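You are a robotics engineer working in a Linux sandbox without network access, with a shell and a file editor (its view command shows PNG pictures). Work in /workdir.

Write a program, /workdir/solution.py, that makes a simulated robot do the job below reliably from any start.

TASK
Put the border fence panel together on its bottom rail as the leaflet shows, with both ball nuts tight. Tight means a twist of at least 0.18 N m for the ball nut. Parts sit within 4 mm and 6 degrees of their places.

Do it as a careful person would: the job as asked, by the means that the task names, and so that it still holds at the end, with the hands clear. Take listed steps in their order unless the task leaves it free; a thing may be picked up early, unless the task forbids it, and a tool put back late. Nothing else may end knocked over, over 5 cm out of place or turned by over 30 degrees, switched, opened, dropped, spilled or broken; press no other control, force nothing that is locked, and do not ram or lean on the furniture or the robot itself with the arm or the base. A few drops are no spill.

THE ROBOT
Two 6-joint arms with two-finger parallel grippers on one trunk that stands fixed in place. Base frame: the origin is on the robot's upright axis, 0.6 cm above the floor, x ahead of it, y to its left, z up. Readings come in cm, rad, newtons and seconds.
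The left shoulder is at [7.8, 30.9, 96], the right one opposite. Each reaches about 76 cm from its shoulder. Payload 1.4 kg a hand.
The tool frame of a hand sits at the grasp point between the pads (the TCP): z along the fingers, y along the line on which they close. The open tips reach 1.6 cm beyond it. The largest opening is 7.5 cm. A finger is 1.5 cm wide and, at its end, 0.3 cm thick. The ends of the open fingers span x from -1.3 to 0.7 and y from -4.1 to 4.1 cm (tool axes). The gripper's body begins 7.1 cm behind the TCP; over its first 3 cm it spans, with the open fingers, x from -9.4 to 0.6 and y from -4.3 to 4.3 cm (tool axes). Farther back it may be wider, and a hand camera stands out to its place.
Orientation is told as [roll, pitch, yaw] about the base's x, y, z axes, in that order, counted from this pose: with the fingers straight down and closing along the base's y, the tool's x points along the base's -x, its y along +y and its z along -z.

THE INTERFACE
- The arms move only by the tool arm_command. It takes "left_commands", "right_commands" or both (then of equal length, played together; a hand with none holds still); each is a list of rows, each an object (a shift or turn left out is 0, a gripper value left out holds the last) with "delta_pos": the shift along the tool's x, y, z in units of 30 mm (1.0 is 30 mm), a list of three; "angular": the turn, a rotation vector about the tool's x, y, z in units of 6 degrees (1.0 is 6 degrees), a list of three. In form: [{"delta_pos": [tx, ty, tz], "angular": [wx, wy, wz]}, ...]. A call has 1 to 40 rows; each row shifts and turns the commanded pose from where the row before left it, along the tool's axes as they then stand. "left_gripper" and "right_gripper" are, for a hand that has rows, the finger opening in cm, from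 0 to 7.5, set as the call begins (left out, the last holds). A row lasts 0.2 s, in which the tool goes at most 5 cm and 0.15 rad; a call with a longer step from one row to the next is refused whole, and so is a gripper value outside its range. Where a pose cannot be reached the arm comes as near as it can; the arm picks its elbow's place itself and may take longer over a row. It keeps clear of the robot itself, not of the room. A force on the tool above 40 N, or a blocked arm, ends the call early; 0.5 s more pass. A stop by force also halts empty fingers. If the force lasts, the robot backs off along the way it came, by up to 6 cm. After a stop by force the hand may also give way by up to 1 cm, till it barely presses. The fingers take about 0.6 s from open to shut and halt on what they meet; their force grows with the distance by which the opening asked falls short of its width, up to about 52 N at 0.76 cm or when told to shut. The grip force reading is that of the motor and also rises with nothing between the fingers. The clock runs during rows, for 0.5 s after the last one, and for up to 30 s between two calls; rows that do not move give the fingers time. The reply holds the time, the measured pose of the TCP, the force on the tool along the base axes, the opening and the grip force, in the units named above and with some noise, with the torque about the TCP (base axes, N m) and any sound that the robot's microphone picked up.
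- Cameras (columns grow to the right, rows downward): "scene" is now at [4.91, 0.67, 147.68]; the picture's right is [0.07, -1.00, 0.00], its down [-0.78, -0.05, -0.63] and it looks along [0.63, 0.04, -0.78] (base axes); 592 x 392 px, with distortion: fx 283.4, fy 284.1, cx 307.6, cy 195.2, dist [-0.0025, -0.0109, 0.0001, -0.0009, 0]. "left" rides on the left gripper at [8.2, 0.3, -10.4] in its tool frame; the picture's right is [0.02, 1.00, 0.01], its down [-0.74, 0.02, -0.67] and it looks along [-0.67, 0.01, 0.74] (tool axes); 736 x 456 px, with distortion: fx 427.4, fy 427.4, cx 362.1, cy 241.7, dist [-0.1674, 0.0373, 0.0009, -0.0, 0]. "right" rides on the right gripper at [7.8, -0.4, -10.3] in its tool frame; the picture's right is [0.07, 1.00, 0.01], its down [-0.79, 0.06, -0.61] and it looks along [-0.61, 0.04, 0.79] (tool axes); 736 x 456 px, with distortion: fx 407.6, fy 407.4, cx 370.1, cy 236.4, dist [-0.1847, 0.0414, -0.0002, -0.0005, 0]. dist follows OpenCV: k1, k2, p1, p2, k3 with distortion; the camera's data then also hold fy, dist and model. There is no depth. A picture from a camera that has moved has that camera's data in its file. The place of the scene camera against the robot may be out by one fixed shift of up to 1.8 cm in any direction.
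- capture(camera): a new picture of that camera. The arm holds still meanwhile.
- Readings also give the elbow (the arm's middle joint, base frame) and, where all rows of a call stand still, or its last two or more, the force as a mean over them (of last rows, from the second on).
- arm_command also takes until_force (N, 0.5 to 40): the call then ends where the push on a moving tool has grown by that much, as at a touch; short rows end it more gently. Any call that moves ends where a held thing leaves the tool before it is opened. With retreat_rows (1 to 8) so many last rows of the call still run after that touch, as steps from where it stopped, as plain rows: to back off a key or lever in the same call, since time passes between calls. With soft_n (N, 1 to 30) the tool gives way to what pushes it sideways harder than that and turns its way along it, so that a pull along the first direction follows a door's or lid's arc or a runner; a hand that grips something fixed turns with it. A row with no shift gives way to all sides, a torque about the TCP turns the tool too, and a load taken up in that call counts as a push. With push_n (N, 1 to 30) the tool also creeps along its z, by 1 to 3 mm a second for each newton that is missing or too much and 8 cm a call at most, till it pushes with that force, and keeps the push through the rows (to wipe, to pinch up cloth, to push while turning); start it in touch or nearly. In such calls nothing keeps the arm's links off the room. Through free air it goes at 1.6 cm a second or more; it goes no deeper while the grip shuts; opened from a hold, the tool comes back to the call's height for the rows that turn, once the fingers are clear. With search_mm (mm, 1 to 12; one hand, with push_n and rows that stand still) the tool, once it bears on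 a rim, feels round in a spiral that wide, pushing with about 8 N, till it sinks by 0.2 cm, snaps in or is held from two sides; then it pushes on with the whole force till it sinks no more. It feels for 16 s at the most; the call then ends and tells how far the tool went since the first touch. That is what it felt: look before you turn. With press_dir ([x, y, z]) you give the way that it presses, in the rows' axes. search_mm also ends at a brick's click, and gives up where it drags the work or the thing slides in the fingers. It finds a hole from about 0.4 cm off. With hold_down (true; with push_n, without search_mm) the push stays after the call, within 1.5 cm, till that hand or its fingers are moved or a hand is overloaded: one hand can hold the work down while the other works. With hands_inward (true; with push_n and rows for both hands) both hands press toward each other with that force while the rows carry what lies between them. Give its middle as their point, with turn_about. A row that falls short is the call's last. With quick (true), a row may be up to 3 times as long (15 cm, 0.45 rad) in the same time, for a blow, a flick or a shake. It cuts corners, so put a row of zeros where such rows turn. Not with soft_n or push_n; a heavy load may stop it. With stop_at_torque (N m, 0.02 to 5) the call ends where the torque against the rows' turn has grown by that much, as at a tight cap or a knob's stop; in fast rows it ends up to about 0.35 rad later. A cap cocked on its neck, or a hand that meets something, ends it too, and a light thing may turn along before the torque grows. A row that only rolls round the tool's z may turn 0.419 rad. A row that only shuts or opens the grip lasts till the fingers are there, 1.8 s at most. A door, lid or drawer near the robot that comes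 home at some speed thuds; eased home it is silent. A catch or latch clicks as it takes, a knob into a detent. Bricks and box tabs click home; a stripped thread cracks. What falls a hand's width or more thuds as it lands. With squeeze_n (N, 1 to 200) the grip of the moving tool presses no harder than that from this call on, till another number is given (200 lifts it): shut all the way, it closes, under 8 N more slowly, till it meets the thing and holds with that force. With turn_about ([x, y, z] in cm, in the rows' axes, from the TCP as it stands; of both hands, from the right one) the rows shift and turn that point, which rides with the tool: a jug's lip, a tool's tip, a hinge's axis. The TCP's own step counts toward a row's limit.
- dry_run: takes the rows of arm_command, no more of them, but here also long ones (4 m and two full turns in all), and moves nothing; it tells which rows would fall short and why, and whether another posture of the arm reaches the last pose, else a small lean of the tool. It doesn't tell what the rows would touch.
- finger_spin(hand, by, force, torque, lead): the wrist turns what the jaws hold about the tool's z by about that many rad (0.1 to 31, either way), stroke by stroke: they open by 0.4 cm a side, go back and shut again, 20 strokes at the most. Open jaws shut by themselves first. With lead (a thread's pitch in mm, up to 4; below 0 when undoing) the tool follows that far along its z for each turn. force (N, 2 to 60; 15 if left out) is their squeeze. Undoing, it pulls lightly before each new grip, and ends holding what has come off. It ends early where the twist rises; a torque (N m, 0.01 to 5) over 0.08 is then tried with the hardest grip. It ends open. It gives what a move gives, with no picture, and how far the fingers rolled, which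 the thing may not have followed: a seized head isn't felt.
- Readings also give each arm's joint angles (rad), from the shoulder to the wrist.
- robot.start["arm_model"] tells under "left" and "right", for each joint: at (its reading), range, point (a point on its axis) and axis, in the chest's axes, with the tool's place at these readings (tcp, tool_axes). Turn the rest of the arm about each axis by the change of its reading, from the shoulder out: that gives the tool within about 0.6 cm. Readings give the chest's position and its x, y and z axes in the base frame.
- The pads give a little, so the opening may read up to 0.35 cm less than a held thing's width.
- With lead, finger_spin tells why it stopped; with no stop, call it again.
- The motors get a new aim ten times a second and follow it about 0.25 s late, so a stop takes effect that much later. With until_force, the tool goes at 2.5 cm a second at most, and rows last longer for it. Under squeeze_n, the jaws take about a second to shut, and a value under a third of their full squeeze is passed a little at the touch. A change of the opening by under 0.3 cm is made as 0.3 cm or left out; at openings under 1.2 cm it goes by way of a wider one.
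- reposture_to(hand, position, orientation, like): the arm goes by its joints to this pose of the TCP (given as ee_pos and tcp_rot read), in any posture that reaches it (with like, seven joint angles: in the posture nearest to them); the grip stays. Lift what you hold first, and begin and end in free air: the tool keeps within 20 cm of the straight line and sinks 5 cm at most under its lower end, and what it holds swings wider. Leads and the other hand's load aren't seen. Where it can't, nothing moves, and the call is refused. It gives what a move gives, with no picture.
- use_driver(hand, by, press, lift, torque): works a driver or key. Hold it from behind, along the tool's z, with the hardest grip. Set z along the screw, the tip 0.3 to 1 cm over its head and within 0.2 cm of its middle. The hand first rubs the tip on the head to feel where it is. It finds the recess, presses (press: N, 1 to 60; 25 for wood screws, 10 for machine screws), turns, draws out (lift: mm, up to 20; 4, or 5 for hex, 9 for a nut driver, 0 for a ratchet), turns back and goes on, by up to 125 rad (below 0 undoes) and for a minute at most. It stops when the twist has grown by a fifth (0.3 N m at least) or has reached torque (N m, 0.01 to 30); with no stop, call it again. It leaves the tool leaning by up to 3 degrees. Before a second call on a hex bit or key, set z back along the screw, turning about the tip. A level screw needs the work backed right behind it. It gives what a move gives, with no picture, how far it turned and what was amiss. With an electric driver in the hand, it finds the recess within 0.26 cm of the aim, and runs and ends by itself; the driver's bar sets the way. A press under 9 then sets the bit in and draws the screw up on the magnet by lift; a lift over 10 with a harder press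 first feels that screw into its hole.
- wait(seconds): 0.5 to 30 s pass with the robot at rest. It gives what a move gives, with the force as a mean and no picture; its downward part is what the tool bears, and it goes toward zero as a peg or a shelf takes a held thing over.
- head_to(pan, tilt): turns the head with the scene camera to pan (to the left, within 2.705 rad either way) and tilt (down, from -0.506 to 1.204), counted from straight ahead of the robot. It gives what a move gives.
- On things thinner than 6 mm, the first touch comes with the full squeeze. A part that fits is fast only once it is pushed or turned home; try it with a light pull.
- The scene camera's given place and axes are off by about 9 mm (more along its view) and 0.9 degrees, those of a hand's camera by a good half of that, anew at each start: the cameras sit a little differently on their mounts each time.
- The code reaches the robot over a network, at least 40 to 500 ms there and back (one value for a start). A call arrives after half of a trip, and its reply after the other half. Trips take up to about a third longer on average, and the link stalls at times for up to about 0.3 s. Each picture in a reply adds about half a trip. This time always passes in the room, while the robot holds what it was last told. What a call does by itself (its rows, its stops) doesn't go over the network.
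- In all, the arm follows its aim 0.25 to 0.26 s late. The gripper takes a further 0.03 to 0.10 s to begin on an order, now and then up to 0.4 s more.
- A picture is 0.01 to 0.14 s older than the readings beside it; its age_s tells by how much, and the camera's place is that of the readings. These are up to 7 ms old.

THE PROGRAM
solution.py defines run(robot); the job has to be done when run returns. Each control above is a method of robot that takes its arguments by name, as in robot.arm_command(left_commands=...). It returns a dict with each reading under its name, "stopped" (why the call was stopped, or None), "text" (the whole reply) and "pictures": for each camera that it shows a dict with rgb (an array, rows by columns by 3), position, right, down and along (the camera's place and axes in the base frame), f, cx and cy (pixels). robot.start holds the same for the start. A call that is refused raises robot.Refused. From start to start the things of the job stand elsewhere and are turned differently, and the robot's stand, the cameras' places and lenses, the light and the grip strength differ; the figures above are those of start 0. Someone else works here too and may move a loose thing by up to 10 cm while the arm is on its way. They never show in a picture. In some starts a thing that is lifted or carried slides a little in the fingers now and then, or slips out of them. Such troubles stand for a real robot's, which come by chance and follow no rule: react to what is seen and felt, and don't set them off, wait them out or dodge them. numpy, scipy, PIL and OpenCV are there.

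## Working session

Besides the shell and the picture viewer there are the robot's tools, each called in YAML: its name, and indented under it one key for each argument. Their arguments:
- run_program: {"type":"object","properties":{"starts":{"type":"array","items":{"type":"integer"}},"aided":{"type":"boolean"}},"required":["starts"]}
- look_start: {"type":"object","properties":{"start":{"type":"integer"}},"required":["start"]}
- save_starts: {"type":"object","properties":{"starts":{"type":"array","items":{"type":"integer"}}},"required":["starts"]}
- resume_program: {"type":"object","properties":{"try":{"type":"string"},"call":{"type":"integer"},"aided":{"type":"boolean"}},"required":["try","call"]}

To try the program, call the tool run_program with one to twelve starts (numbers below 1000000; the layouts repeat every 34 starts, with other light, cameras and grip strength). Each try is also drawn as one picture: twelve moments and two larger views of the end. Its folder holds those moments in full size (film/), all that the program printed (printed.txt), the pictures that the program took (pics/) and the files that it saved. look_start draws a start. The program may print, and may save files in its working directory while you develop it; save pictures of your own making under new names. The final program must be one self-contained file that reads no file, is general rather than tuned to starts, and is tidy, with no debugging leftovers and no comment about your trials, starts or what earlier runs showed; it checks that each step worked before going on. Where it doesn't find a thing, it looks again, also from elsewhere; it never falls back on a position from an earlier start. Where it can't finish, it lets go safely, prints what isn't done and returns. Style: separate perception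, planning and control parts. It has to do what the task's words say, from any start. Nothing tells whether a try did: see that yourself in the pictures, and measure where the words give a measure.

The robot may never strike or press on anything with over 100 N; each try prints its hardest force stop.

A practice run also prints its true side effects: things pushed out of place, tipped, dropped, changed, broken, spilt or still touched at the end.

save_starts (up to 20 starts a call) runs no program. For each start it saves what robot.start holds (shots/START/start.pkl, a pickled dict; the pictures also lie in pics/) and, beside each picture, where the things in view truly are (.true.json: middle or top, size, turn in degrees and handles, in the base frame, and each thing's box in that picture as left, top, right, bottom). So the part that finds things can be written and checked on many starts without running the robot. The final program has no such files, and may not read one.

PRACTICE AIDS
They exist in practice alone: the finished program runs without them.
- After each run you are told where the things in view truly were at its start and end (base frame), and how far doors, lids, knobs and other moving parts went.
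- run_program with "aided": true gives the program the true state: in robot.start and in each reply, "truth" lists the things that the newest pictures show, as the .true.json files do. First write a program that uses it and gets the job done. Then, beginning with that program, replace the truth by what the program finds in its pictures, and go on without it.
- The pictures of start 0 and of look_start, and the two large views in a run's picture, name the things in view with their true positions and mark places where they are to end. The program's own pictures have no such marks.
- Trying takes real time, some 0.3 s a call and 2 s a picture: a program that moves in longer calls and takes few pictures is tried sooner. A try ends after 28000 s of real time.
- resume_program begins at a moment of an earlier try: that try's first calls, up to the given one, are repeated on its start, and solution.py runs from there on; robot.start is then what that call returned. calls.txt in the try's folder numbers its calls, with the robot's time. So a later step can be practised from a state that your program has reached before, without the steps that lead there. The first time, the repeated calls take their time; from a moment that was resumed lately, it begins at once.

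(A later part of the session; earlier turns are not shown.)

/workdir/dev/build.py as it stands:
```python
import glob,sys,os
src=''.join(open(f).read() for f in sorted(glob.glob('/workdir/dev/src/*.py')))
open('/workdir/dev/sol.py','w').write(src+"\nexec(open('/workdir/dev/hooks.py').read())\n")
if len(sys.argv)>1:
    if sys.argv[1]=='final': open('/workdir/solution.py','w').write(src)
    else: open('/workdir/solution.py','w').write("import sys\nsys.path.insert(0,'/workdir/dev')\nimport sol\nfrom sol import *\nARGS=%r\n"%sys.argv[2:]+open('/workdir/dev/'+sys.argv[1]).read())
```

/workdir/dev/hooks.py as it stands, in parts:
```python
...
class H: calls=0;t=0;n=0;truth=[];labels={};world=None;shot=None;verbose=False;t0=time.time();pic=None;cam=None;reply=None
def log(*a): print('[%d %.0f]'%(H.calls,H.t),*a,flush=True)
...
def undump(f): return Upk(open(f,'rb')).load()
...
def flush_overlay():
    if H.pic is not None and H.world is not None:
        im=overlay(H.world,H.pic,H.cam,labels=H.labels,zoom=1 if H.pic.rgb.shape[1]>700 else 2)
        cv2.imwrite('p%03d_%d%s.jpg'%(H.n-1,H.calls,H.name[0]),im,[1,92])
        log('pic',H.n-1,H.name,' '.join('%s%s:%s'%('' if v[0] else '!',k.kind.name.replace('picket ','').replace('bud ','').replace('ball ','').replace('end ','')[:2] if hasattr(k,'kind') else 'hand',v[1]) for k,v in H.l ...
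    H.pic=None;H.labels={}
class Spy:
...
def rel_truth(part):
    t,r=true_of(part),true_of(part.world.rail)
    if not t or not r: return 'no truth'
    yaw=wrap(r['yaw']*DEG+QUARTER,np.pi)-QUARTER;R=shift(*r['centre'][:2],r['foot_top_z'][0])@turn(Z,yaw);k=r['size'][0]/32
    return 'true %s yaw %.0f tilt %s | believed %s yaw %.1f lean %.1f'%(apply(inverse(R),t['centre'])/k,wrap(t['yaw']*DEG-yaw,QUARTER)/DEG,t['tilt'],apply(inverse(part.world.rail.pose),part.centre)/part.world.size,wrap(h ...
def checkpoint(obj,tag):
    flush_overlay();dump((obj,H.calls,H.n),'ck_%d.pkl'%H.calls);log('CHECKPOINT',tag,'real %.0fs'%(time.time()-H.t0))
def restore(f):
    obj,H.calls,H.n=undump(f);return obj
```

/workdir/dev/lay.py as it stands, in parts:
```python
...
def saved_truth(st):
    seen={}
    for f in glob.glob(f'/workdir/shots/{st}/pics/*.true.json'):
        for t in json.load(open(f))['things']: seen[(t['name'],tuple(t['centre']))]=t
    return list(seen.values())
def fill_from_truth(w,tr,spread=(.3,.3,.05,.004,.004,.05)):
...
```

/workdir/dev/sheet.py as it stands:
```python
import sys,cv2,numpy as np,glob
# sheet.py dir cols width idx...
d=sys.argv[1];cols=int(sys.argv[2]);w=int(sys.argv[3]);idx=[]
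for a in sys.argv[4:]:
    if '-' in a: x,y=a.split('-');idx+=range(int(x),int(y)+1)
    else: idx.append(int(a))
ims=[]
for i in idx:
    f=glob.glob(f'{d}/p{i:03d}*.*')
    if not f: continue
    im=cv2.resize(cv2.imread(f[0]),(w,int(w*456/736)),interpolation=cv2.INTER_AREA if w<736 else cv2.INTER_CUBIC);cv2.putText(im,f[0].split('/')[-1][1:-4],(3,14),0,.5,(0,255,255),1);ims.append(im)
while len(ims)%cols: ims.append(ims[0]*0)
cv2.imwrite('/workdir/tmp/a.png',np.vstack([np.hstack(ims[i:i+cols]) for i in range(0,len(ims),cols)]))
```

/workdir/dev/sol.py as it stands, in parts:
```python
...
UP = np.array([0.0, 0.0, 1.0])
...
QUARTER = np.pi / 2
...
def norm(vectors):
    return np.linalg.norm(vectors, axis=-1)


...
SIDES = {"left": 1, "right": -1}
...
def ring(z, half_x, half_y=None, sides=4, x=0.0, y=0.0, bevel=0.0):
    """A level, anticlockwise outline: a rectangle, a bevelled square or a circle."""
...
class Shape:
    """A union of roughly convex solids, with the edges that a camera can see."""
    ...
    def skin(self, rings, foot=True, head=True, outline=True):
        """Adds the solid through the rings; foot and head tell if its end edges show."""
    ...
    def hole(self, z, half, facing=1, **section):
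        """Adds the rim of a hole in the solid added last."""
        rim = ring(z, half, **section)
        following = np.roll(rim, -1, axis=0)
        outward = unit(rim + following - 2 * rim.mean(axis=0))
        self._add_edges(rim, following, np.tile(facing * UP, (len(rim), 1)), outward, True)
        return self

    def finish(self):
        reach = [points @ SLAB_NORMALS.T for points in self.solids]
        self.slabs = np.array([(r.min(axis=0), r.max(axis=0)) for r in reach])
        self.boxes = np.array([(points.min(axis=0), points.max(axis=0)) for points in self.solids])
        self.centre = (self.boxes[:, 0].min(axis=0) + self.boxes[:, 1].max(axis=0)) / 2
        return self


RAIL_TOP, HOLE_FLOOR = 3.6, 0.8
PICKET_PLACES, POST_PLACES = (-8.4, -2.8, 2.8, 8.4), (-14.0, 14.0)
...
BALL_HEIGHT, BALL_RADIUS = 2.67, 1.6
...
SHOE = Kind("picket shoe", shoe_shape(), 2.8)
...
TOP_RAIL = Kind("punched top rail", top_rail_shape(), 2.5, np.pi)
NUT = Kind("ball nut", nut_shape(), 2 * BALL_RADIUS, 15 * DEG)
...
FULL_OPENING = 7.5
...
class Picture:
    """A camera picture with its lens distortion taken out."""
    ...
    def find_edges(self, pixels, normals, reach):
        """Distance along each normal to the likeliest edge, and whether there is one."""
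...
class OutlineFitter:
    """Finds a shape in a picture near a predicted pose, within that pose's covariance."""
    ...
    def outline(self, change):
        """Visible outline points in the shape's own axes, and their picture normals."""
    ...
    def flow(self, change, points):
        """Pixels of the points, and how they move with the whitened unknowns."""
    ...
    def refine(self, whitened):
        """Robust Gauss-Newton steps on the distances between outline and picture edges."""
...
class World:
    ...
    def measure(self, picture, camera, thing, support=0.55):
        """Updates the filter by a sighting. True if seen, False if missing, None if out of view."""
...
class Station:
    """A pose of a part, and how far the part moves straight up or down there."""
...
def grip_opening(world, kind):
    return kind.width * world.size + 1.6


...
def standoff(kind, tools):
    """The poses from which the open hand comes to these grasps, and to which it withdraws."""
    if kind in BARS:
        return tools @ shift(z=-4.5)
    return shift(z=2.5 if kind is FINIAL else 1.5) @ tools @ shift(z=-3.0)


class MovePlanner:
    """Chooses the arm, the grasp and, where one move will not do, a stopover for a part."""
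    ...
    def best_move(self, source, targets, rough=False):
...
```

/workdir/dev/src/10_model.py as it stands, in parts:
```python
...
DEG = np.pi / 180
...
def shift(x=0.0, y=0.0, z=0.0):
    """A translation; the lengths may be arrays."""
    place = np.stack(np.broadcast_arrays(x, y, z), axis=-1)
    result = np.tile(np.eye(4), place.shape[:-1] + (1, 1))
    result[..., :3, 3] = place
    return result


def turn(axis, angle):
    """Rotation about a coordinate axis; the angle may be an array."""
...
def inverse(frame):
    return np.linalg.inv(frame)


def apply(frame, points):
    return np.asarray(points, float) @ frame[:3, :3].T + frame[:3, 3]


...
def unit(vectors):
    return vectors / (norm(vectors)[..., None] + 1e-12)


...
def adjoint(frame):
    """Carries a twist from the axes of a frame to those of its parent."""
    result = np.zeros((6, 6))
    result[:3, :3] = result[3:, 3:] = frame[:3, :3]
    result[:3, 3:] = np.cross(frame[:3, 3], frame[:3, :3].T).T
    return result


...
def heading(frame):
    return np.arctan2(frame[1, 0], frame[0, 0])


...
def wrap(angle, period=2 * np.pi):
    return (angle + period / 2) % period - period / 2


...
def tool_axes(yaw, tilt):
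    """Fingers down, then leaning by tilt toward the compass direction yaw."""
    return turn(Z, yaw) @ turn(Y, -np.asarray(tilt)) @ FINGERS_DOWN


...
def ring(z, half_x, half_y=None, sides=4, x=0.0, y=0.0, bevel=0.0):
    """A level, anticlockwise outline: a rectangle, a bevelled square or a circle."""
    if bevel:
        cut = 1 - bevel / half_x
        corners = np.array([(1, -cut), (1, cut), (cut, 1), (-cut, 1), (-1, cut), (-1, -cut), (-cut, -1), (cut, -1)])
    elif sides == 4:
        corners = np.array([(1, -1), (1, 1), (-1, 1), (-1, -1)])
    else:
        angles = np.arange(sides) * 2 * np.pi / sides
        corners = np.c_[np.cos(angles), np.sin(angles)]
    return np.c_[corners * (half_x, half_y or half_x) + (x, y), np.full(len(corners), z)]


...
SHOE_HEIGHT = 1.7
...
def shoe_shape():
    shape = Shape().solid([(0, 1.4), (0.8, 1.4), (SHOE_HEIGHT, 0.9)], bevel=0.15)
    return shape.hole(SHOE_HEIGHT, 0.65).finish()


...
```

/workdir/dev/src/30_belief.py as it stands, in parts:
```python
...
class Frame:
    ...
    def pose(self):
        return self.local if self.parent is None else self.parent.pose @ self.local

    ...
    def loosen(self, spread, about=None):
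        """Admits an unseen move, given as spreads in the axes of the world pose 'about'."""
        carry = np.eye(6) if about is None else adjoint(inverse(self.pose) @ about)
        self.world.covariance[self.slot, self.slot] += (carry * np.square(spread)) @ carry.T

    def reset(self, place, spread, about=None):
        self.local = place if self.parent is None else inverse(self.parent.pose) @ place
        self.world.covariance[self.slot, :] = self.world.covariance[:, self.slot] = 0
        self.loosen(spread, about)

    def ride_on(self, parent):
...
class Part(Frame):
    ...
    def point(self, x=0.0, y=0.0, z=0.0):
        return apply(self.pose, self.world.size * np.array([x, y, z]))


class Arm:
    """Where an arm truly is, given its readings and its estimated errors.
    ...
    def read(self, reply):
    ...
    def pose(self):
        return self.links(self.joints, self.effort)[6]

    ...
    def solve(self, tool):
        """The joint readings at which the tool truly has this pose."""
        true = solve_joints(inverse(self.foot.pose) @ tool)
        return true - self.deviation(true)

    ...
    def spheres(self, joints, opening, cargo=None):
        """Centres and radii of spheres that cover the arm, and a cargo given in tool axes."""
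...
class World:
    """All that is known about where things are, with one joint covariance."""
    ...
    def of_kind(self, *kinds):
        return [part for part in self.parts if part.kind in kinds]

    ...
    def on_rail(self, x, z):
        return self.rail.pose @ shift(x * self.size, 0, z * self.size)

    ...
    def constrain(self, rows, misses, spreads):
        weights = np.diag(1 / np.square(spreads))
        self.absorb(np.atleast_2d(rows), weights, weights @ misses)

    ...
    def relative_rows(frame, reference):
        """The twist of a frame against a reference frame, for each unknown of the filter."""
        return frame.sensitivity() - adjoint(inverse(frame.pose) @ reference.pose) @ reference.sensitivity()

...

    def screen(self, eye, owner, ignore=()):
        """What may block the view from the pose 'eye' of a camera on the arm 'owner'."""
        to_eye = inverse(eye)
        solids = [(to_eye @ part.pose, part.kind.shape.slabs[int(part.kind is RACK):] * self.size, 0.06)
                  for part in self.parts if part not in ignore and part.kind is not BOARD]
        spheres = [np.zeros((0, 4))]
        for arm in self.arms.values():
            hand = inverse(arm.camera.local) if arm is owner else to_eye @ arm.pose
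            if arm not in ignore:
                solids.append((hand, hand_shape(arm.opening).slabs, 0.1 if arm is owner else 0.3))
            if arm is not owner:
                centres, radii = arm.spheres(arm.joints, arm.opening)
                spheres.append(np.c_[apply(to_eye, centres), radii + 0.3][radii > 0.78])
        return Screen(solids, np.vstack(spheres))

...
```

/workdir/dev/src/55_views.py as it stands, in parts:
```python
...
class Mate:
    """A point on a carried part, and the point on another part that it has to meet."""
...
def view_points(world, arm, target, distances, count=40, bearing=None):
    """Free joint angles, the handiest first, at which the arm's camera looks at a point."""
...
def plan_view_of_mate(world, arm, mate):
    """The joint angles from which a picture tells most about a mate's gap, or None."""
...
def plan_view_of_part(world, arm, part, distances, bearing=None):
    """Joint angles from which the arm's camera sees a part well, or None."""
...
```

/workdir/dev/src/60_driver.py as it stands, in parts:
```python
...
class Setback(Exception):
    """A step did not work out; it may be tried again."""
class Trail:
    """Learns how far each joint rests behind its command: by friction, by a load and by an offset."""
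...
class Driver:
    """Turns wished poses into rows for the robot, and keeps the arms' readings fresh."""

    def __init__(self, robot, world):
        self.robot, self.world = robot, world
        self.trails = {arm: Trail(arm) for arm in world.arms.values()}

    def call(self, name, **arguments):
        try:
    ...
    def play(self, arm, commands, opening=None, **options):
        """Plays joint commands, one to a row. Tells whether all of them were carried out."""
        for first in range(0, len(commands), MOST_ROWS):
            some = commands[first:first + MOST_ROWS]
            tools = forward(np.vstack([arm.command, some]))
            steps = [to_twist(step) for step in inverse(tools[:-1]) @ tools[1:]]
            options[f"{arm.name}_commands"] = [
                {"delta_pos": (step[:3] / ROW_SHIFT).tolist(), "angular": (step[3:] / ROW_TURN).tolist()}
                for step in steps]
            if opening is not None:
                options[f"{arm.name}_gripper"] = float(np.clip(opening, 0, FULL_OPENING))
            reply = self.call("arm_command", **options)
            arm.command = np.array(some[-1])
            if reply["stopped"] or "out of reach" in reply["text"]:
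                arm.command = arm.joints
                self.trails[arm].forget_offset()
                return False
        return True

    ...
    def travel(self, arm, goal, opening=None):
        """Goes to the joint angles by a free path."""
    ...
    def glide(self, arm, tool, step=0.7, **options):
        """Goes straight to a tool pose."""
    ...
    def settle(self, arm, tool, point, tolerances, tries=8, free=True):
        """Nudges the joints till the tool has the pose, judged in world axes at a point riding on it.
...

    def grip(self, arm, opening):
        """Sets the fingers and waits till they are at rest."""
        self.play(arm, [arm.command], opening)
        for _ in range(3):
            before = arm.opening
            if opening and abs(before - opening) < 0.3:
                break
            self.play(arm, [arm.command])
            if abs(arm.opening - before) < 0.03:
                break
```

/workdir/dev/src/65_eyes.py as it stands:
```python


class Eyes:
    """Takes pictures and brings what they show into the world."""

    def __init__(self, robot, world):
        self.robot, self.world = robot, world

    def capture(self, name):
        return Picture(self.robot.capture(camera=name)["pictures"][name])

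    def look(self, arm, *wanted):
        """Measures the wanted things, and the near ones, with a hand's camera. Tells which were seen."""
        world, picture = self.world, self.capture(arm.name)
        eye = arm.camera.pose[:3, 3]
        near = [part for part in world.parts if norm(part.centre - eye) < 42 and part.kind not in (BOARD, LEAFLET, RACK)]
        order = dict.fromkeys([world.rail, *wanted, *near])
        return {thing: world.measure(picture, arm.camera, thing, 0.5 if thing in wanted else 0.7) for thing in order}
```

```bash
cd /workdir/dev && cat > src/70_skills.py <<'E'


# =============================================================================
# Control: skills
# =============================================================================

PARKED = np.array([0.9, -0.45, 0.15, 1.1, 0, 0])
ROUGH = (0.25, 0.25, 0.3, 0.03, 0.03, 0.03)
GRASPING = (0.13, 0.13, 0.13, 0.02, 0.02, 0.03)
MATING = (0.07, 0.07, 0.25, 0.015, 0.015, 0.025)
SLIP = (0.12, 0.01, 0.12, 0.004, 0.03, 0.004)
NUDGE = (0.15, 0.15, 0.003, 0.0003, 0.0003, 0.01)


class Hands:
    """What the two arms can do with a part."""

    def __init__(self, world, driver, eyes):
        self.world, self.driver, self.eyes = world, driver, eyes

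    def park(self, arm):
        goal = PARKED * (SIDES[arm.name], 1, 1, 1, 1, 1)
        if np.abs(goal - arm.joints).max() > 0.05:
            self.driver.travel(arm, goal)

    def go(self, arm, joints, opening=None):
        """Travels to the joint angles, sending the other arm away if that is in the way."""
        other = self.world.other(arm)
        if np.isfinite(joints).all():
            (centres, radii), (others, sizes) = arm.spheres(joints, arm.opening), other.spheres(other.joints, other.opening)
            if (cdist(centres, others) - radii[:, None] - sizes).min() < 9:
                self.park(other)
        try:
            self.driver.travel(arm, joints, opening)
        except Setback:
            self.park(other)
            self.driver.travel(arm, joints, opening)

    def check_grip(self, arm):
        part = arm.load
        if not -0.5 < arm.opening - part.kind.width * self.world.size < 0.4:
            raise Setback(f"the {part.kind.name} is not in the fingers")

    def pick(self, move, rise):
        arm, part, driver = move.arm, move.part, self.driver
        self.go(arm, arm.solve(standoff(part.kind, part.pose @ move.hold)), grip_opening(self.world, part.kind))
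        if not self.eyes.look(arm, part)[part]:
            raise Setback(f"the {part.kind.name} is not where it was")
        grasp = part.pose @ move.hold
        driver.settle(arm, standoff(part.kind, grasp), arm.pose[:3, 3], ROUGH, 3)
        driver.glide(arm, grasp)
        driver.settle(arm, grasp, apply(arm.pose, (0, 0, 1)), GRASPING, 4)
        driver.grip(arm, 0)
        self.world.seize(arm, part)
        self.check_grip(arm)
        driver.glide(arm, shift(z=rise) @ arm.pose)
        self.check_grip(arm)

    def aim(self, mates, axes, height):
        """The tool pose that holds the carried part, with these axes, so high above where it mates."""
        part = mates[0].part
        place = pose(axes[:3, :3])
        points, targets = np.array([mate.point for mate in mates]), np.array([mate.there for mate in mates])
        if len(mates) > 1:
            run = targets[-1] - targets[0]
            place = turn(Z, wrap(np.arctan2(run[1], run[0]) - heading(place), np.pi)) @ place
        place[:3, 3] = targets.mean(axis=0) + height * UP - apply(place, points.mean(axis=0) * self.world.size)
        return place @ inverse(part.local)

    def confirm(self, arm, mates, limit):
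        """Looks at the mates, with the other hand too if need be, till their gaps are well known."""
        things = dict.fromkeys([mate.base for mate in mates] + [arm.load])
        helper, used = self.world.other(arm), [arm]
        self.eyes.look(arm, *things)
        for _ in range(1 + len(mates)):
            worst = max(mates, key=lambda mate: mate.doubt)
            joints = plan_view_of_mate(self.world, helper, worst) if worst.doubt > limit else None
            if joints is None:
                break
            self.driver.travel(helper, joints, FULL_OPENING)
            self.eyes.look(helper, *things)
            used = [helper]
        return used[0], things

    def let_go(self, arm, spread):
        part = arm.load
        part.ride_on(self.world.rail if part.seat else None)
        self.driver.grip(arm, grip_opening(self.world, part.kind))
        part.loosen(spread)
        self.world.rail.loosen(NUDGE)
        self.driver.glide(arm, standoff(part.kind, arm.pose), 1.0)
E
python3 - <<'E'
p='src/30_belief.py';s=open(p).read()
s=s.replace('''    def screen(self''','''    def seize(self, arm, part):
        """The fingers have shut on a part: it now rides on the tool, midway between them and square to them."""
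        part.ride_on(arm)
        part.loosen([0.05, 0.3, 0.05, 0.04, 0.015, 0.04], arm.pose)
        height = BALL_HEIGHT * self.size if part.kind is NUT else inverse(part.local)[2, 3]
        middle = apply(part.local, (inverse(part.local)[0, 3] * (part.kind is TOP_RAIL), 0, height))
        rows = adjoint(shift(*-middle) @ part.local) @ self.relative_rows(part, arm)
        if part.kind is NUT:
            return self.constrain(rows[1], [-middle[1]], [0.03])
        face = part.local[:3, np.abs(part.local[1, :2]).argmax()]
        face = face * np.sign(face[1])
        return self.constrain(rows[[1, 3, 5]], [-middle[1], -face[2], face[0]], [0.03, 0.015, 0.015])

    def screen(self''')
open(p,'w').write(s)
p='src/65_eyes.py';s=open(p).read()
s=s.replace('''    def __init__(self, robot, world):
        self.robot, self.world = robot, world
''','''    def __init__(self, robot, world, driver):
        self.robot, self.world, self.driver = robot, world, driver
''').replace('''        world, picture = self.world''','''        self.driver.rest(arm)
        world, picture = self.world''')
open(p,'w').write(s)
p='src/60_driver.py';s=open(p).read()
s=s.replace('''        self.trails = {arm: Trail(arm) for arm in world.arms.values()}
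''','''        self.trails = {arm: Trail(arm) for arm in world.arms.values()}
        self.is_still = True
''').replace('''            arm.command = np.array(some[-1])
''','''            self.is_still, arm.command = np.abs(some[-1] - arm.command).max() < 0.06, np.array(some[-1])
''').replace('''    def grip(self''','''    def rest(self, arm):
        """After a long move the joints creep on for a moment."""
        if not self.is_still:
            self.play(arm, [arm.command])

    def grip(self''')
open(p,'w').write(s)
E
cat > e1.py <<'E'
def run(robot):
    robot=Spy(robot);s=robot.start;w=World();H.world=w
    for h in SIDES: w.arms[h]=Arm(w,h,s,s['pictures'][h])
    fill_from_truth(w,saved_truth(0))
    w.rail.reset(w.rail.pose,[.03,.03,.03,.0005,.0005,.01])
    d=Driver(robot,w);e=Eyes(robot,w,d);h=Hands(w,d,e)
    for arm in w.arms.values():
        log(e.look(arm,arm)[arm])
        for k,(lo,hi) in enumerate(((28,36),(20,30),(18,28),(18,28))):
            prev=unit(arm.camera.pose[:3,3]-w.rail.centre)
            q=plan_view_of_part(w,arm,w.rail,(lo,hi),(lambda u:(u@prev<.8)&(u[:,2]>.5)) if k else (lambda u:u[:,2]>.7))
            log('view',q);h.go(arm,q);e.look(arm,w.rail,arm)
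        log(arm.errors*1e3,w.size,d.trails[arm].gains.T)
    checkpoint(h,'calibrated')
    for x in PICKET_PLACES[::-1][:3]:
        tg=[Station(w.on_rail(x,RAIL_TOP)@turn(Z,a),3) for a in np.arange(4)*QUARTER]
        m=min(filter(None,[MovePlanner(w,p).best_move(Station(p.pose,3),tg) for p in w.of_kind(SHOE) if not p.seat]),key=lambda m:m.cost)
        arm,part=m.arm,m.part;log('move',arm.name,part.centre,m.cost)
        h.pick(m,3);log('gap',arm.opening,H.reply[arm.name+'_grasp_force'])
        mates=[Mate(part,(0,0,0),w.rail,(x,0,RAIL_TOP))]
        h.go(arm,arm.solve(h.aim(mates,m.target.pose,3)));part.loosen(SLIP,arm.pose)
        d.glide(arm,h.aim(mates,m.target.pose,1.))
        h.confirm(arm,mates,.08);log('doubt',mates[0].doubt,rel_truth(part))
        d.glide(arm,h.aim(mates,m.target.pose,.3))
        d.settle(arm,h.aim(mates,m.target.pose,.15),mates[0].here,(.07,.07,.12,.03,.03,.025))
        part.seat=x;h.let_go(arm,[.1,.1,.2,.02,.02,.03]);e.look(arm,part);log(x,rel_truth(part))
        checkpoint(h,'shoe')
E
python3 build.py e1.py
```

```text
(no output)
```

run_program:
  starts: [0]
  aided: true

```text
start 0: the program ran to its end; ended at 118 s after 86 calls; force stops 0; side effects: none; picture: runs/009_start0/film.png
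truly, at the start (base frame, cm): bottom rail middle [50.9, -12.8, 75.2], turned -84.0 degrees; picket shoe middle [30.6, 14.3, 74.2], turned 107.0 degrees; plain picket middle [50.2, 31.3, 83.9], turned 109.0 degrees; bud finial middle [70.7, -47.1, 77.2], turned 152.0 degrees; picket shoe middle [34.0, 2.3, 74.2], turned 1.0 degrees; twisted picket middle [54.0, 27.0, 84.9], turned 108.0 degrees; bud finial middle [45.7, -62.2, 76.4], turned -165.0 degrees; picket shoe middle [37.2, -5.4, 74.2], turned 144.0 degrees; twisted picket middle [55.7, 21.5, 84.9], turned -78.0 degrees; bud finial middle [57.5, -42.0, 77.2], turned -157.0 degrees; picket shoe middle [46.5, 30.4, 75.1], turned -1.0 degrees; plain picket middle [57.5, 16.1, 83.9], turned 107.0 degrees; bud finial middle [40.1, -19.7, 76.4], turned 176.0 degrees; end post middle [44.7, 25.1, 83.2], turned -161.0 degrees; end post middle [47.1, 17.6, 83.2], turned -72.0 degrees; punched top rail middle [59.0, -36.2, 75.5], turned -143.0 degrees
truly, at the end (base frame, cm): bottom rail middle [50.9, -12.8, 75.2], turned -84.0 degrees; picket shoe middle [50.6, -10.1, 77.8], turned 96.0 degrees; plain picket middle [50.2, 31.3, 83.9], turned 109.0 degrees; bud finial middle [70.7, -47.1, 77.2], turned 152.0 degrees; picket shoe middle [51.2, -15.6, 77.8], turned -84.0 degrees; twisted picket middle [54.0, 27.0, 84.9], turned 108.0 degrees; bud finial middle [45.7, -62.2, 76.4], turned -165.0 degrees; picket shoe middle [51.9, -21.0, 77.8], turned 97.0 degrees; twisted picket middle [55.7, 21.5, 84.9], turned -78.0 degrees; bud finial middle [57.5, -42.0, 77.2], turned -157.0 degrees; picket shoe middle [46.5, 30.4, 75.1], turned -1.0 degrees; plain picket middle [57.5, 16.1, 83.9], turned 107.0 degrees;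 bud finial middle [40.1, -19.7, 76.4], turned 176.0 degrees; end post middle [44.7, 25.1, 83.2], turned -161.0 degrees; end post middle [47.1, 17.6, 83.2], turned -72.0 degrees; punched top rail middle [59.0, -36.2, 75.5], turned -143.0 degrees
  1.  ]
 [-0.   -0.   -0.   -0.    0.   -0.  ]]
[27 45] pic 9 right bo:0.98/2 hand:0.96/1 fi:0.85/2 pu:0.90/1
[27 45] CHECKPOINT calibrated real 44s
[27 45] move right [37.25 -5.34 74.24] 0.00021273673118684105
[30 50]    settle 0 0.81 [-0.18  0.04  0.09] -> [-0.18  0.04  0.09] F [ 2.84  1.59 -0.74]
[30 50] pic 10 right bo:0.99/1 sh:0.86/6 sh:0.79/8 sh:0.82/4
[32 53]    settle 1 0.60 [-0.21  0.1  -0.08] -> [-0.05  0.03 -0.04] F [-1.3 -2.   0.8]
[35 57] gap 2.64 52.3
[39 62] doubt 0.07126992850748119 true [ 8.33 -0.16  5.27] yaw 1 tilt 0 | believed [ 8.27 -0.25  5.35] yaw 0.0 lean 0.1
[39 62] pic 11 right bo:0.97/7 sh:0.84/1 fi:0.95/1 pu:0.95/10
[41 64]    settle 1 0.78 [ 0.06  0.02 -0.05] -> [-0.04  0.02 -0.06] F [-6.3 -0.7 -0.2]
[45 67] 8.4 true [8.36 0.14 4.46] yaw 1 tilt 0 | believed [ 8.37 -0.02  4.57] yaw 0.5 lean 0.6
[45 67] pic 12 right bo:0.98/4 sh:0.90/1 pu:0.86/14
[45 67] CHECKPOINT shoe real 66s
[45 67] move right [34.05  2.3  74.24] 0.003910671659872785
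[48 72] pic 13 right bo:0.99/7 sh:0.95/6 sh:0.86/1 tw:0.90/15 pl:1.00/10
[49 73]    settle 1 0.22 [-0.24  0.21  0.02] -> [-0.01  0.04  0.03] F [ 1.1 -0.4  1.7]
[51 76]    settle 1 0.89 [-0.18  0.24 -0.09] -> [-0.05 -0.01 -0.1 ] F [-1.1 -1.4  0.3]
[54 79] gap 2.64 52.4
[58 85] doubt 0.06934367467052 true [2.65 0.03 5.37] yaw 0 tilt 0 | believed [2.6  0.02 5.43] yaw 0.2 lean 0.8
[58 85] pic 14 right bo:0.95/9 sh:0.76/0 sh:0.91/7 pu:0.96/6
[62 89]    settle 3 0.96 [ 0.16 -0.09  0.09] -> [-0.   -0.06 -0.02] F [ 1.6 -0.6 -0.1]
[66 92] 2.8 true [2.85 0.01 4.46] yaw 0 tilt 0 | believed [ 2.8  -0.06  4.56] yaw 0.2 lean 0.6
[66 92] pic 15 right bo:0.96/7 sh:0.89/1 sh:0.91/8 pu:0.91/12
[66 92] CHECKPOINT shoe real 94s
[66 92] move right [30.6  14.18 74.24] 0.015402305034380661
[69 97] pic 16 right bo:0.99/1 sh:0.99/6
[71 99]    settle 2 0.73 [-0.21  0.15 -0.16] -> [-0.09 -0.1  -0.12] F [0.6 1.  0.2]
[72 101]    settle 0 0.56 [ 0.03  0.04 -0.05] -> [ 0.03  0.04 -0.05] F [0.  2.8 0.4]
[75 104] gap 2.67 51.5
[79 111] doubt 0.06027315379022934 true [-2.85 -0.01  5.57] yaw 0 tilt 0 | believed [-2.93  0.    5.62] yaw 0.1 lean 0.8
[79 111] pic 17 right bo:0.97/9 sh:0.91/0 sh:0.93/9 sh:0.86/7 pl:0.96/7 pu:0.99/6
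[82 114]    settle 2 0.79 [ 0.09 -0.15 -0.22] -> [-0.    0.01  0.08] F [-3.8 -1.4 -0.4]
[86 118] -2.8 true [-2.75 -0.02  4.46] yaw 0 tilt 0 | believed [-2.77 -0.06  4.57] yaw 0.1 lean 0.6
[86 118] pic 18 right bo:0.97/4 sh:0.98/1 sh:0.93/7 sh:0.91/7 pl:0.98/5 pu:0.93/10
[86 118] CHECKPOINT shoe real 120s
```

```bash
cd /workdir && head -42 runs/009_start0/printed.txt | cut -c1-170; python3 dev/sheet.py runs/009_start0 2 876 13 14 15 18
```

```text
[1 0] True
[1 0] view [-0.59  0.89 -0.54  1.08 -0.44 -1.81]
[1 0] pic 0 left bo:1.00/1 hand:0.94/11 po:0.84/8
[4 7] view [-0.68  0.8  -0.3   0.57 -0.04 -0.14]
[4 7] pic 1 left bo:0.86/3 hand:0.93/1 sh:1.00/9
[7 12] view [-0.88  1.04 -0.79  1.26  0.34 -1.68]
[7 12] pic 2 left bo:0.94/3 hand:0.94/0 fi:0.85/1
[10 16] view [-0.71  1.19 -0.94  0.95  0.1  -0.32]
[10 16] pic 3 left bo:1.00/3 hand:0.98/1 sh:0.82/6 sh:0.79/6 sh:0.94/6
[13 20] [[  0.62   4.52  -0.96  -5.61  -2.04  -5.22]
 [  0.     0.48  -0.09   2.12   6.31  -0.06]
 [-67.01 -53.5  -51.19 -63.24 -58.   -50.45]
 [ -3.15  -2.18  -1.97  -1.56  -1.74  -0.51]
 [ -0.3   -0.19  -0.13  -0.02   0.06   0.47]] 0.9878922919011321 [[ 1.03  0.94  0.95  1.22  0.96  0.93]
 [ 1.    1.    1.    1.    1.    1.  ]
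 [ 0.   -0.    0.    0.   -0.    0.  ]]
[13 20] pic 4 left bo:0.96/2 hand:0.97/0 pu:0.81/1
[14 20] True
[14 20] view [ 0.2   0.2   0.28  0.76 -0.09  0.21]
[14 20] pic 5 right bo:0.86/3 hand:0.97/6
[18 34] view [ 0.54  0.45  0.22  0.8  -0.47  1.49]
[18 34] pic 6 right bo:0.98/4 hand:0.94/1 fi:0.99/1 fi:0.94/1 pu:0.97/1
[21 37] view [ 0.33  0.53  0.34  0.18 -0.18  0.08]
[21 37] pic 7 right bo:0.99/1 hand:0.96/1 fi:0.92/2
[24 42] view [ 0.4   0.54  0.03  0.76 -0.24  1.04]
[24 42] pic 8 right bo:0.97/10 hand:0.96/0 pu:0.96/6
[27 45] [[ -1.62   0.91   1.86  47.88   9.12 -19.9 ]
 [  0.     0.62  -0.11   6.21   9.09  -0.29]
 [-67.44 -58.4  -63.95 -59.58 -56.72 -58.1 ]
 [ -3.74  -2.04  -2.05  -1.99  -1.92  -1.56]
 [ -0.76   0.52  -0.15  -0.31   0.05   0.54]] 0.9879881656484587 [[ 0.9   0.77  0.98  1.21  0.87  1.09]
 [ 1.    1.    1.    1.    1.    1.  ]
 [-0.   -0.   -0.   -0.    0.   -0.  ]]
[27 45] pic 9 right bo:0.98/2 hand:0.96/1 fi:0.85/2 pu:0.90/1
[27 45] CHECKPOINT calibrated real 44s
[27 45] move right [37.25 -5.34 74.24] 0.00021273673118684105
[30 50]    settle 0 0.81 [-0.18  0.04  0.09] -> [-0.18  0.04  0.09] F [ 2.84  1.59 -0.74]
[30 50] pic 10 right bo:0.99/1 sh:0.86/6 sh:0.79/8 sh:0.82/4
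[32 53]    settle 1 0.60 [-0.21  0.1  -0.08] -> [-0.05  0.03 -0.04] F [-1.3 -2.   0.8]
[35 57] gap 2.64 52.3
[39 62] doubt 0.07126992850748119 true [ 8.33 -0.16  5.27] yaw 1 tilt 0 | believed [ 8.27 -0.25  5.35] yaw 0.0 lean 0.1
[39 62] pic 11 right bo:0.97/7 sh:0.84/1 fi:0.95/1 pu:0.95/10
```

View /workdir/tmp/a.png

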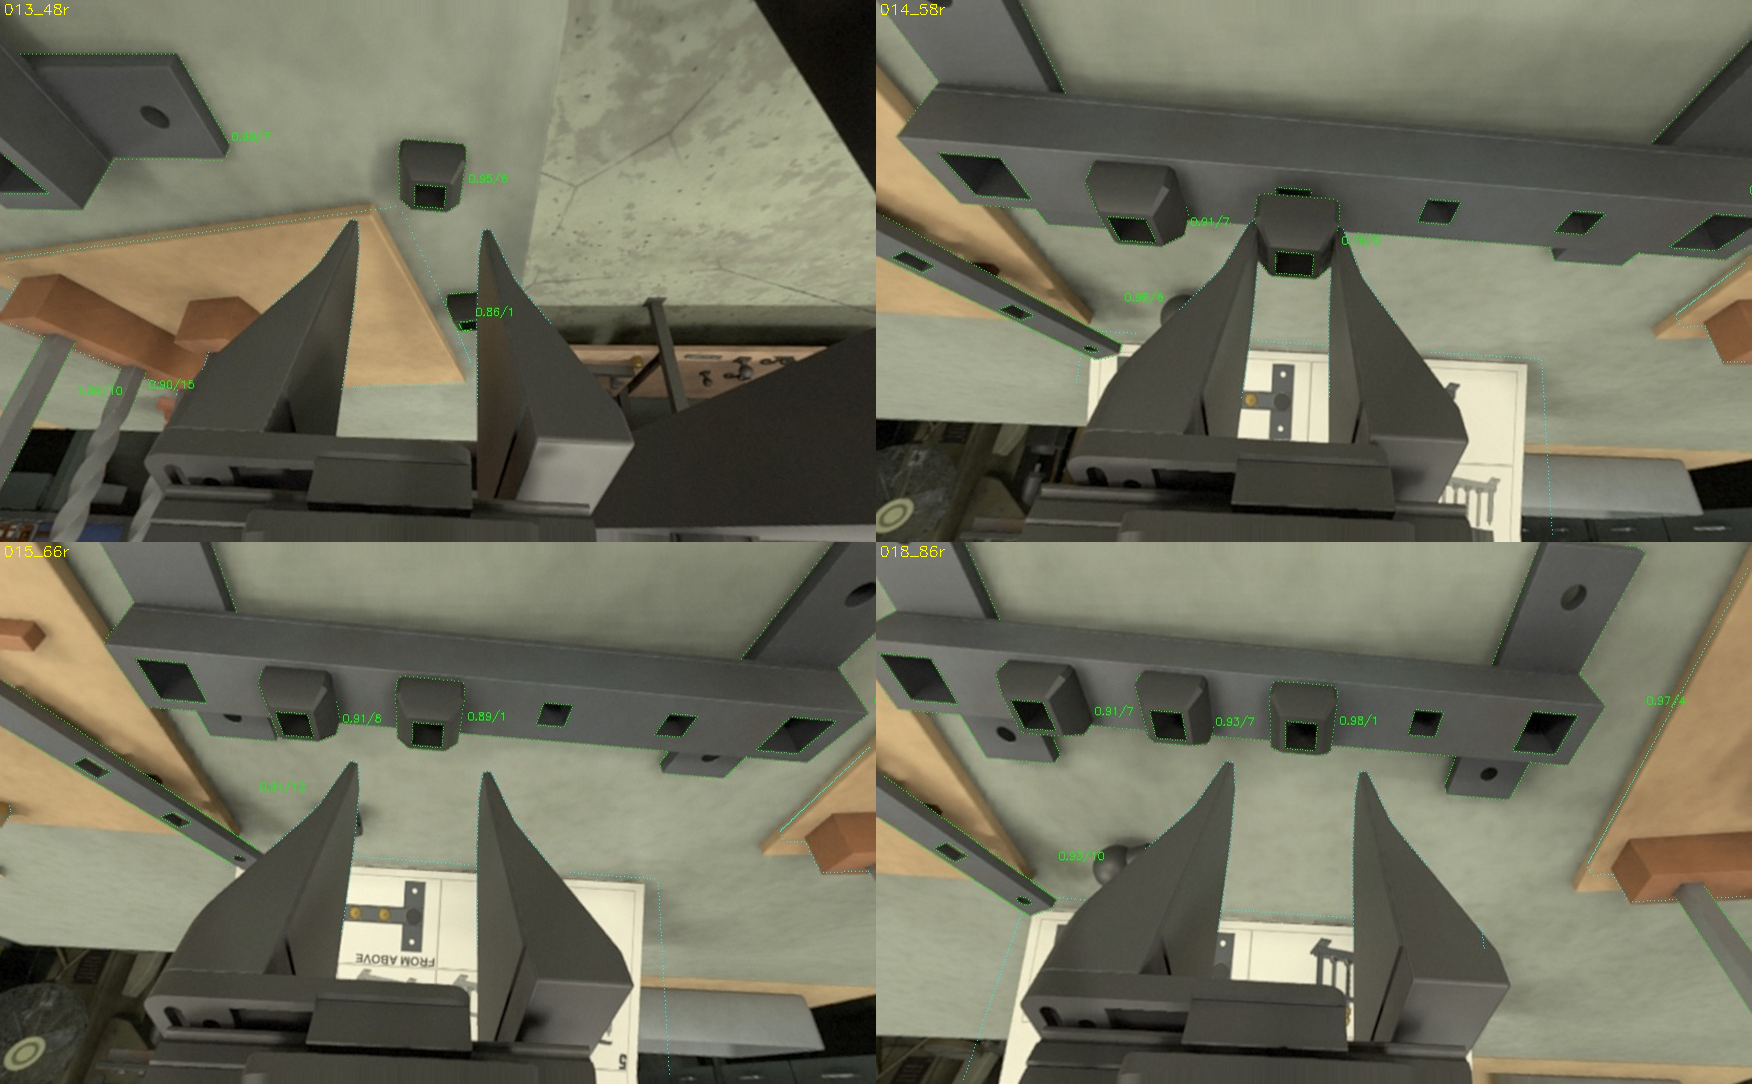

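```bash
cd /workdir/dev && cat > rawlib.py <<'E'
import sol,glob
from sol import *
def raw(run,i):
    d=undump(glob.glob(f'/workdir/runs/{run}*')[0]+'/raw/%03d.pkl'%i);m=dict(d['meta']);m['rgb']=cv2.imdecode(d['png'],1)
    w=d['world'];return w,Picture(m),(w.head if d['cam']=='scene' else w.arms[d['cam']].camera),d
def residual(f,change):
    p,n=f.outline(change);px,_=f.flow(change,p);dist,tr=f.picture.find_edges(px,n,3)
    return (tr*np.log1p((dist/.5)**2)).sum(),tr.sum()
def tune(cases,build,x,step=.06,rounds=4):
    def cost(x):
        sh=build(*x);a=b=0
        for pic,seen,size,cov,scr in cases:
            f=OutlineFitter(pic,sh,seen,size,cov,scr);r=f.refine(np.zeros(7))
            if r: u,v=residual(f,r.change);a+=u;b+=v
        return a/b
    x=np.array(x,float);c=cost(x);print(c)
    for _ in range(rounds):
        for i in range(len(x)):
            for s in(step,-step):
                while 1:
                    y=x.copy();y[i]+=s;k=cost(y)
                    if k>=c:break
                    x,c=y,k
        print(np.round(x,3).tolist(),c,flush=True);step/=1.7
def cases_for(run,idx,kind,far=30,spread=(.1,.1,.1,.004,.004,.02,.001)):
    out=[]
    for i in idx:
        w,pic,cam,d=raw(run,i);w.measure(pic,cam,w.rail)
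        for p in w.of_kind(kind):
            if norm(p.centre-cam.pose[:3,3])<far and w.measure(pic,cam,p,.3):
                out.append((pic,inverse(cam.pose)@p.pose,w.size,np.diag(np.square(spread)),w.screen(cam.pose,cam.parent,[p])))
    return out
E
cat > d1.py <<'E'
from rawlib import *
c=cases_for('009',range(10,19),SHOE,22);print(len(c))
def b(h0,z1,b0,h2,b2,hole,z2): return Shape().skin([ring(0,h0,bevel=b0),ring(z1,h0,bevel=b0),ring(z2,h2,bevel=abs(b2))]).hole(z2,hole).finish()
tune(c,b,[1.4,.8,.28,.95,.15,.65,1.7])
E
export OMP_NUM_THREADS=1; python3 d1.py
```

```text
15
0.6638260026694729
[1.46, 0.8, 0.22, 0.95, 0.15, 0.65, 1.7] 0.6021360662171478
[1.425, 0.835, 0.185, 0.915, 0.115, 0.65, 1.7] 0.27491396867108725
[1.404, 0.877, 0.185, 0.894, 0.094, 0.65, 1.7] 0.17986939359863136
[1.404, 0.877, 0.185, 0.894, 0.094, 0.65, 1.688] 0.1788133435390162
```

```bash
cd /workdir/dev && cat > d1.py <<'E'
from rawlib import *
c=cases_for('009',range(10,19),SHOE,22);print(len(c))
def b(h0,z1,b0,h2,b2,hole,z2): return Shape().skin([ring(0,h0,bevel=b0),ring(z1,h0,bevel=b0),ring(z2,h2,bevel=abs(b2))]).hole(z2,hole).finish()
x=[1.4,.9,.2,.9,.1,.65,1.7]
tune(c,b,x,.02,2)
ims=[]
for pic,seen,size,cov,scr in c[1:9]:
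    f=OutlineFitter(pic,b(*x),seen,size,cov,scr);r=f.refine(np.zeros(7));p,n=f.outline(r.change);px,_=f.flow(r.change,p);o=px.mean(0)-65;s=3.
    im=cv2.warpAffine((255*(pic.rgb/255)**.55).astype(np.uint8),np.float32([[s,0,-s*o[0]],[0,s,-s*o[1]]]),(390,390),flags=2)[:,:,::-1].copy()
    for u,v in np.round((px-o)*s).astype(int).clip(0,389): im[v,u]=(0,0,255)
    ims.append(im);print(r.support,r.change)
cv2.imwrite('../tmp/a.png',np.vstack([np.hstack(ims[:4]),np.hstack(ims[4:])]))
E
export OMP_NUM_THREADS=1; python3 d1.py
```

```text
15
0.20498582289190356
[1.4, 0.9, 0.18, 0.9, 0.12, 0.65, 1.7] 0.18020642603782852
[1.4, 0.9, 0.18, 0.9, 0.12, 0.65, 1.7] 0.18020642603782852
0.8437003009648545 [ 0.    0.02  0.01  0.   -0.    0.    0.  ]
0.901063701044184 [-0.   -0.01 -0.01  0.   -0.    0.   -0.  ]
0.9772708529966722 [ 0.   -0.04  0.04 -0.    0.   -0.    0.  ]
0.7878152758201844 [ 0.   -0.02  0.01 -0.   -0.   -0.    0.  ]
0.969581271188901 [0.02 0.05 0.03 0.   0.   0.   0.  ]
0.9038820480906554 [-0.   -0.01  0.01 -0.    0.   -0.    0.  ]
0.9594819251316647 [0.02 0.05 0.05 0.   0.   0.   0.  ]
0.9964939030172258 [0.   0.05 0.07 0.   0.   0.   0.  ]
```

View /workdir/tmp/a.png

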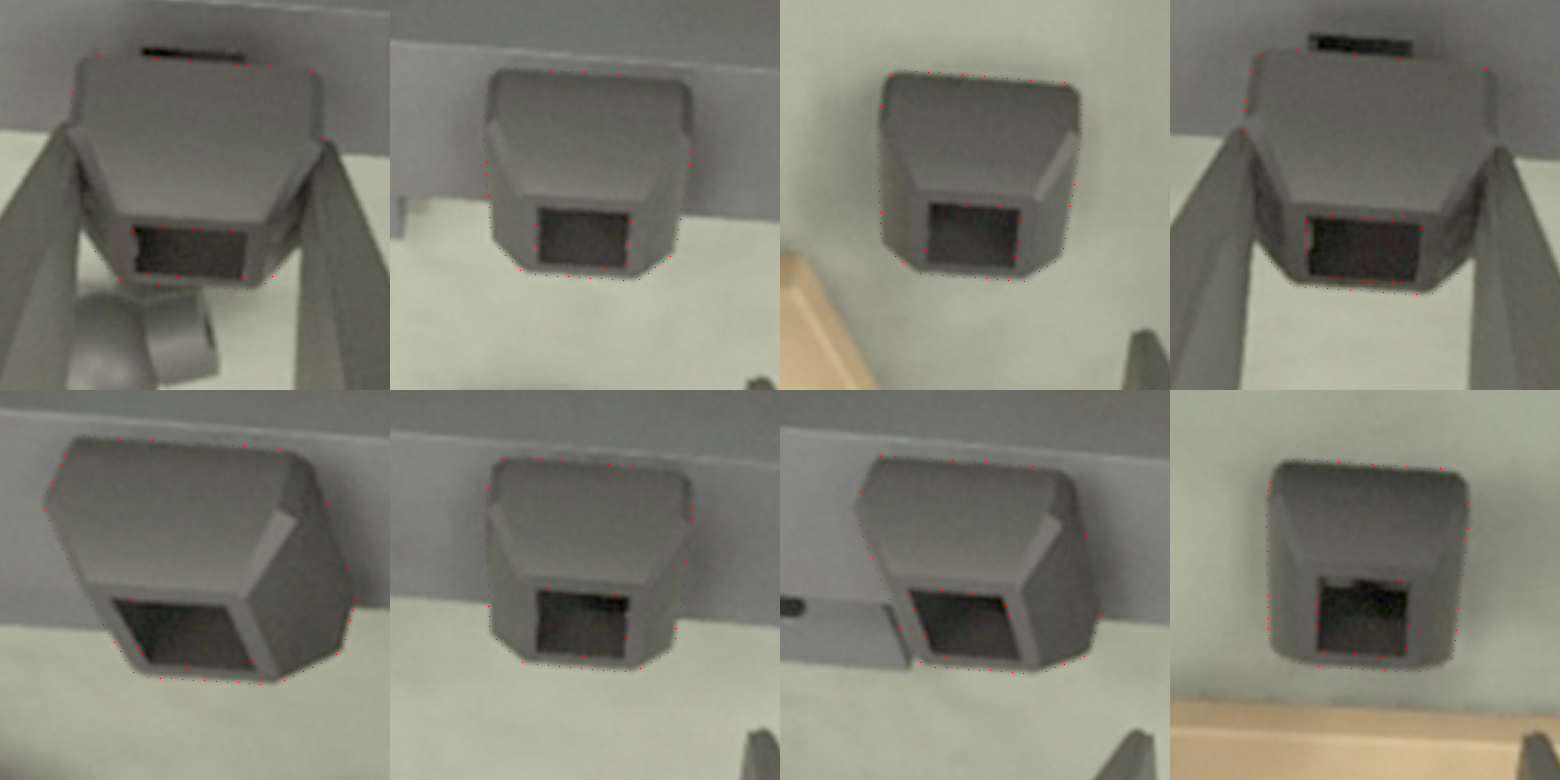

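```bash
cd /workdir/dev && sed -i 's/(0, 1.4), (0.8, 1.4), (SHOE_HEIGHT, 0.9)\], bevel=0.15/(0, 1.4), (0.9, 1.4), (SHOE_HEIGHT, 0.9)], bevel=0.13/; s|cut = 1 - bevel / half_x|cut = 1 - bevel|' src/10_model.py && cat > e2.py <<'E'
def run(robot):
    robot=Spy(robot);h=restore('/workdir/runs/009_start0/ck_86.pkl');w,d,e=h.world,h.driver,h.eyes;H.world=w
    arm=w.arms['right'];L=w.arms['left'];part=[p for p in w.parts if p.seat==-2.8][0]
    for tilt,dyaw in((21,0),(21,40),(45,0)):
        def at(z): return shift(*part.point(0,0,SHOE_HEIGHT+z))@tool_axes(heading(w.rail.pose)+QUARTER+dyaw*DEG,tilt*DEG)@shift(-.05-.2*(tilt>30),0,-1.6)
        h.go(arm,arm.solve(at(2.5)),0);e.look(arm,part,arm)
        if dyaw==0 and tilt==21:
            q=plan_view_of_part(w,L,part,(14,22),lambda u:u[:,2]<.55);d.travel(L,q)
        d.glide(arm,at(.25));d.settle(arm,at(.25),apply(arm.pose,(0,0,1.6)),MATING)
        for z in(-.3,-.6,-.8):
            d.glide(arm,at(z),.25,free=False);log(tilt,dyaw,z,'tip',apply(inverse(part.pose),apply(arm.pose,(.05,0,1.6))),arm.force,arm.opening)
        e.look(L,part)
        d.grip(arm,1.6);log('gap',arm.opening,H.reply['right_grasp_force'],apply(inverse(part.pose),apply(arm.pose,(.05,0,1.6))))
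        part.loosen([.1,.1,.1,.05,.05,.2]);e.look(L,part);log(rel_truth(part))
        T=arm.pose;d.glide(arm,shift(z=.7)@T,.3);part.loosen([.1,.1,.5,.05,.05,.1]);e.look(L,part);log('lifted',rel_truth(part),arm.opening)
        d.glide(arm,T,.3);d.grip(arm,0);d.glide(arm,at(3));part.loosen([.2,.2,.5,.05,.05,.2]);e.look(L,part);log(rel_truth(part))
    h.park(L)
    for yaw,tilt,op in((0,20,0),(90,20,0),(90,20,4.4),(0,20,4.4)):
        h.go(arm,arm.solve(shift(36,0,78)@tool_axes(yaw*DEG,tilt*DEG)),op)
        for lo,hi in((.0,.35),(.5,.8)):
            V=view_points(w,L,apply(arm.pose,(-1,0,-8)),(26,32),bearing=lambda u:(u[:,2]>lo)&(u[:,2]<hi)&(abs(u[:,0])<.4))
            if len(V): d.travel(L,V[0]);e.look(L,arm)
    flush_overlay()
E
python3 build.py e2.py
```

```text
(no output)
```

resume_program:
  try: "009_start0"
  call: 86
  aided: true

```text
start 0: the program crashed; ended at 120 s after 3 calls; force stops 0; side effects: none; picture: runs/010_start0/film.png
truly, at the start (base frame, cm): bottom rail middle [50.9, -12.8, 75.2], turned -84.0 degrees; picket shoe middle [30.6, 14.3, 74.2], turned 107.0 degrees; plain picket middle [50.2, 31.3, 83.9], turned 109.0 degrees; bud finial middle [70.7, -47.1, 77.2], turned 152.0 degrees; picket shoe middle [34.0, 2.3, 74.2], turned 1.0 degrees; twisted picket middle [54.0, 27.0, 84.9], turned 108.0 degrees; bud finial middle [45.7, -62.2, 76.4], turned -165.0 degrees; picket shoe middle [37.2, -5.4, 74.2], turned 144.0 degrees; twisted picket middle [55.7, 21.5, 84.9], turned -78.0 degrees; bud finial middle [57.5, -42.0, 77.2], turned -157.0 degrees; picket shoe middle [46.5, 30.4, 75.1], turned -1.0 degrees; plain picket middle [57.5, 16.1, 83.9], turned 107.0 degrees; bud finial middle [40.1, -19.7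, 76.4], turned 176.0 degrees; end post middle [44.7, 25.1, 83.2], turned -161.0 degrees; end post middle [47.1, 17.6, 83.2], turned -72.0 degrees; punched top rail middle [59.0, -36.2, 75.5], turned -143.0 degrees
truly, at the end (base frame, cm): bottom rail middle [50.9, -12.8, 75.2], turned -84.0 degrees; picket shoe middle [50.6, -10.1, 77.8], turned 96.0 degrees; plain picket middle [50.2, 31.3, 83.9], turned 109.0 degrees; picket shoe middle [51.2, -15.6, 77.8], turned -84.0 degrees; twisted picket middle [54.0, 27.0, 84.9], turned 108.0 degrees; bud finial middle [45.7, -62.2, 76.4], turned -165.0 degrees; picket shoe middle [51.9, -21.0, 77.8], turned 97.0 degrees; twisted picket middle [55.7, 21.5, 84.9], turned -78.0 degrees; picket shoe middle [46.5, 30.4, 75.1], turned -1.0 degrees; plain picket middle [57.5, 16.1, 83.9], turned 107.0 degrees; bud finial middle [40.1, -19.7, 76.4], turned 176.0 degrees; end post middle [44.7, 25.1, 83.2], turned -161.0 degrees; end post middle [47.1, 17.6, 83.2], turned -72.0 degrees; punched top rail middle [59.0, -36.2, 75.5], turned -143.0 degrees; ball nut middle [66.6, -20.9, 74.8], turned 65.0 degrees; ball nut middle [36.3, -32.3, 74.8], turned 82.0 degrees
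Traceback (most recent call last):
  File "solution.py", line 13, in run
    q=plan_view_of_part(w,L,part,(14,22),lambda u:u[:,2]<.55);d.travel(L,q)
                                                              ~~~~~~~~^^^^^
  File "/workdir/dev/sol.py", line 1410, in travel
    path = plan_path(self.world, arm, goal) if np.isfinite(goal).all() else None
                                               ~~~~~~~~~~~^^^^^^
TypeError: ufunc 'isfinite' not supported for the input types, and the inputs could not be safely coerced to any supported types according to the casting rule ''safe''
```

```bash
cd /workdir/dev && sed -i 's/(14,22),lambda u:u\[:,2\]<.55/(18,40),lambda u:u[:,2]<.7/' e2.py && python3 build.py e2.py
```

```text
(no output)
```

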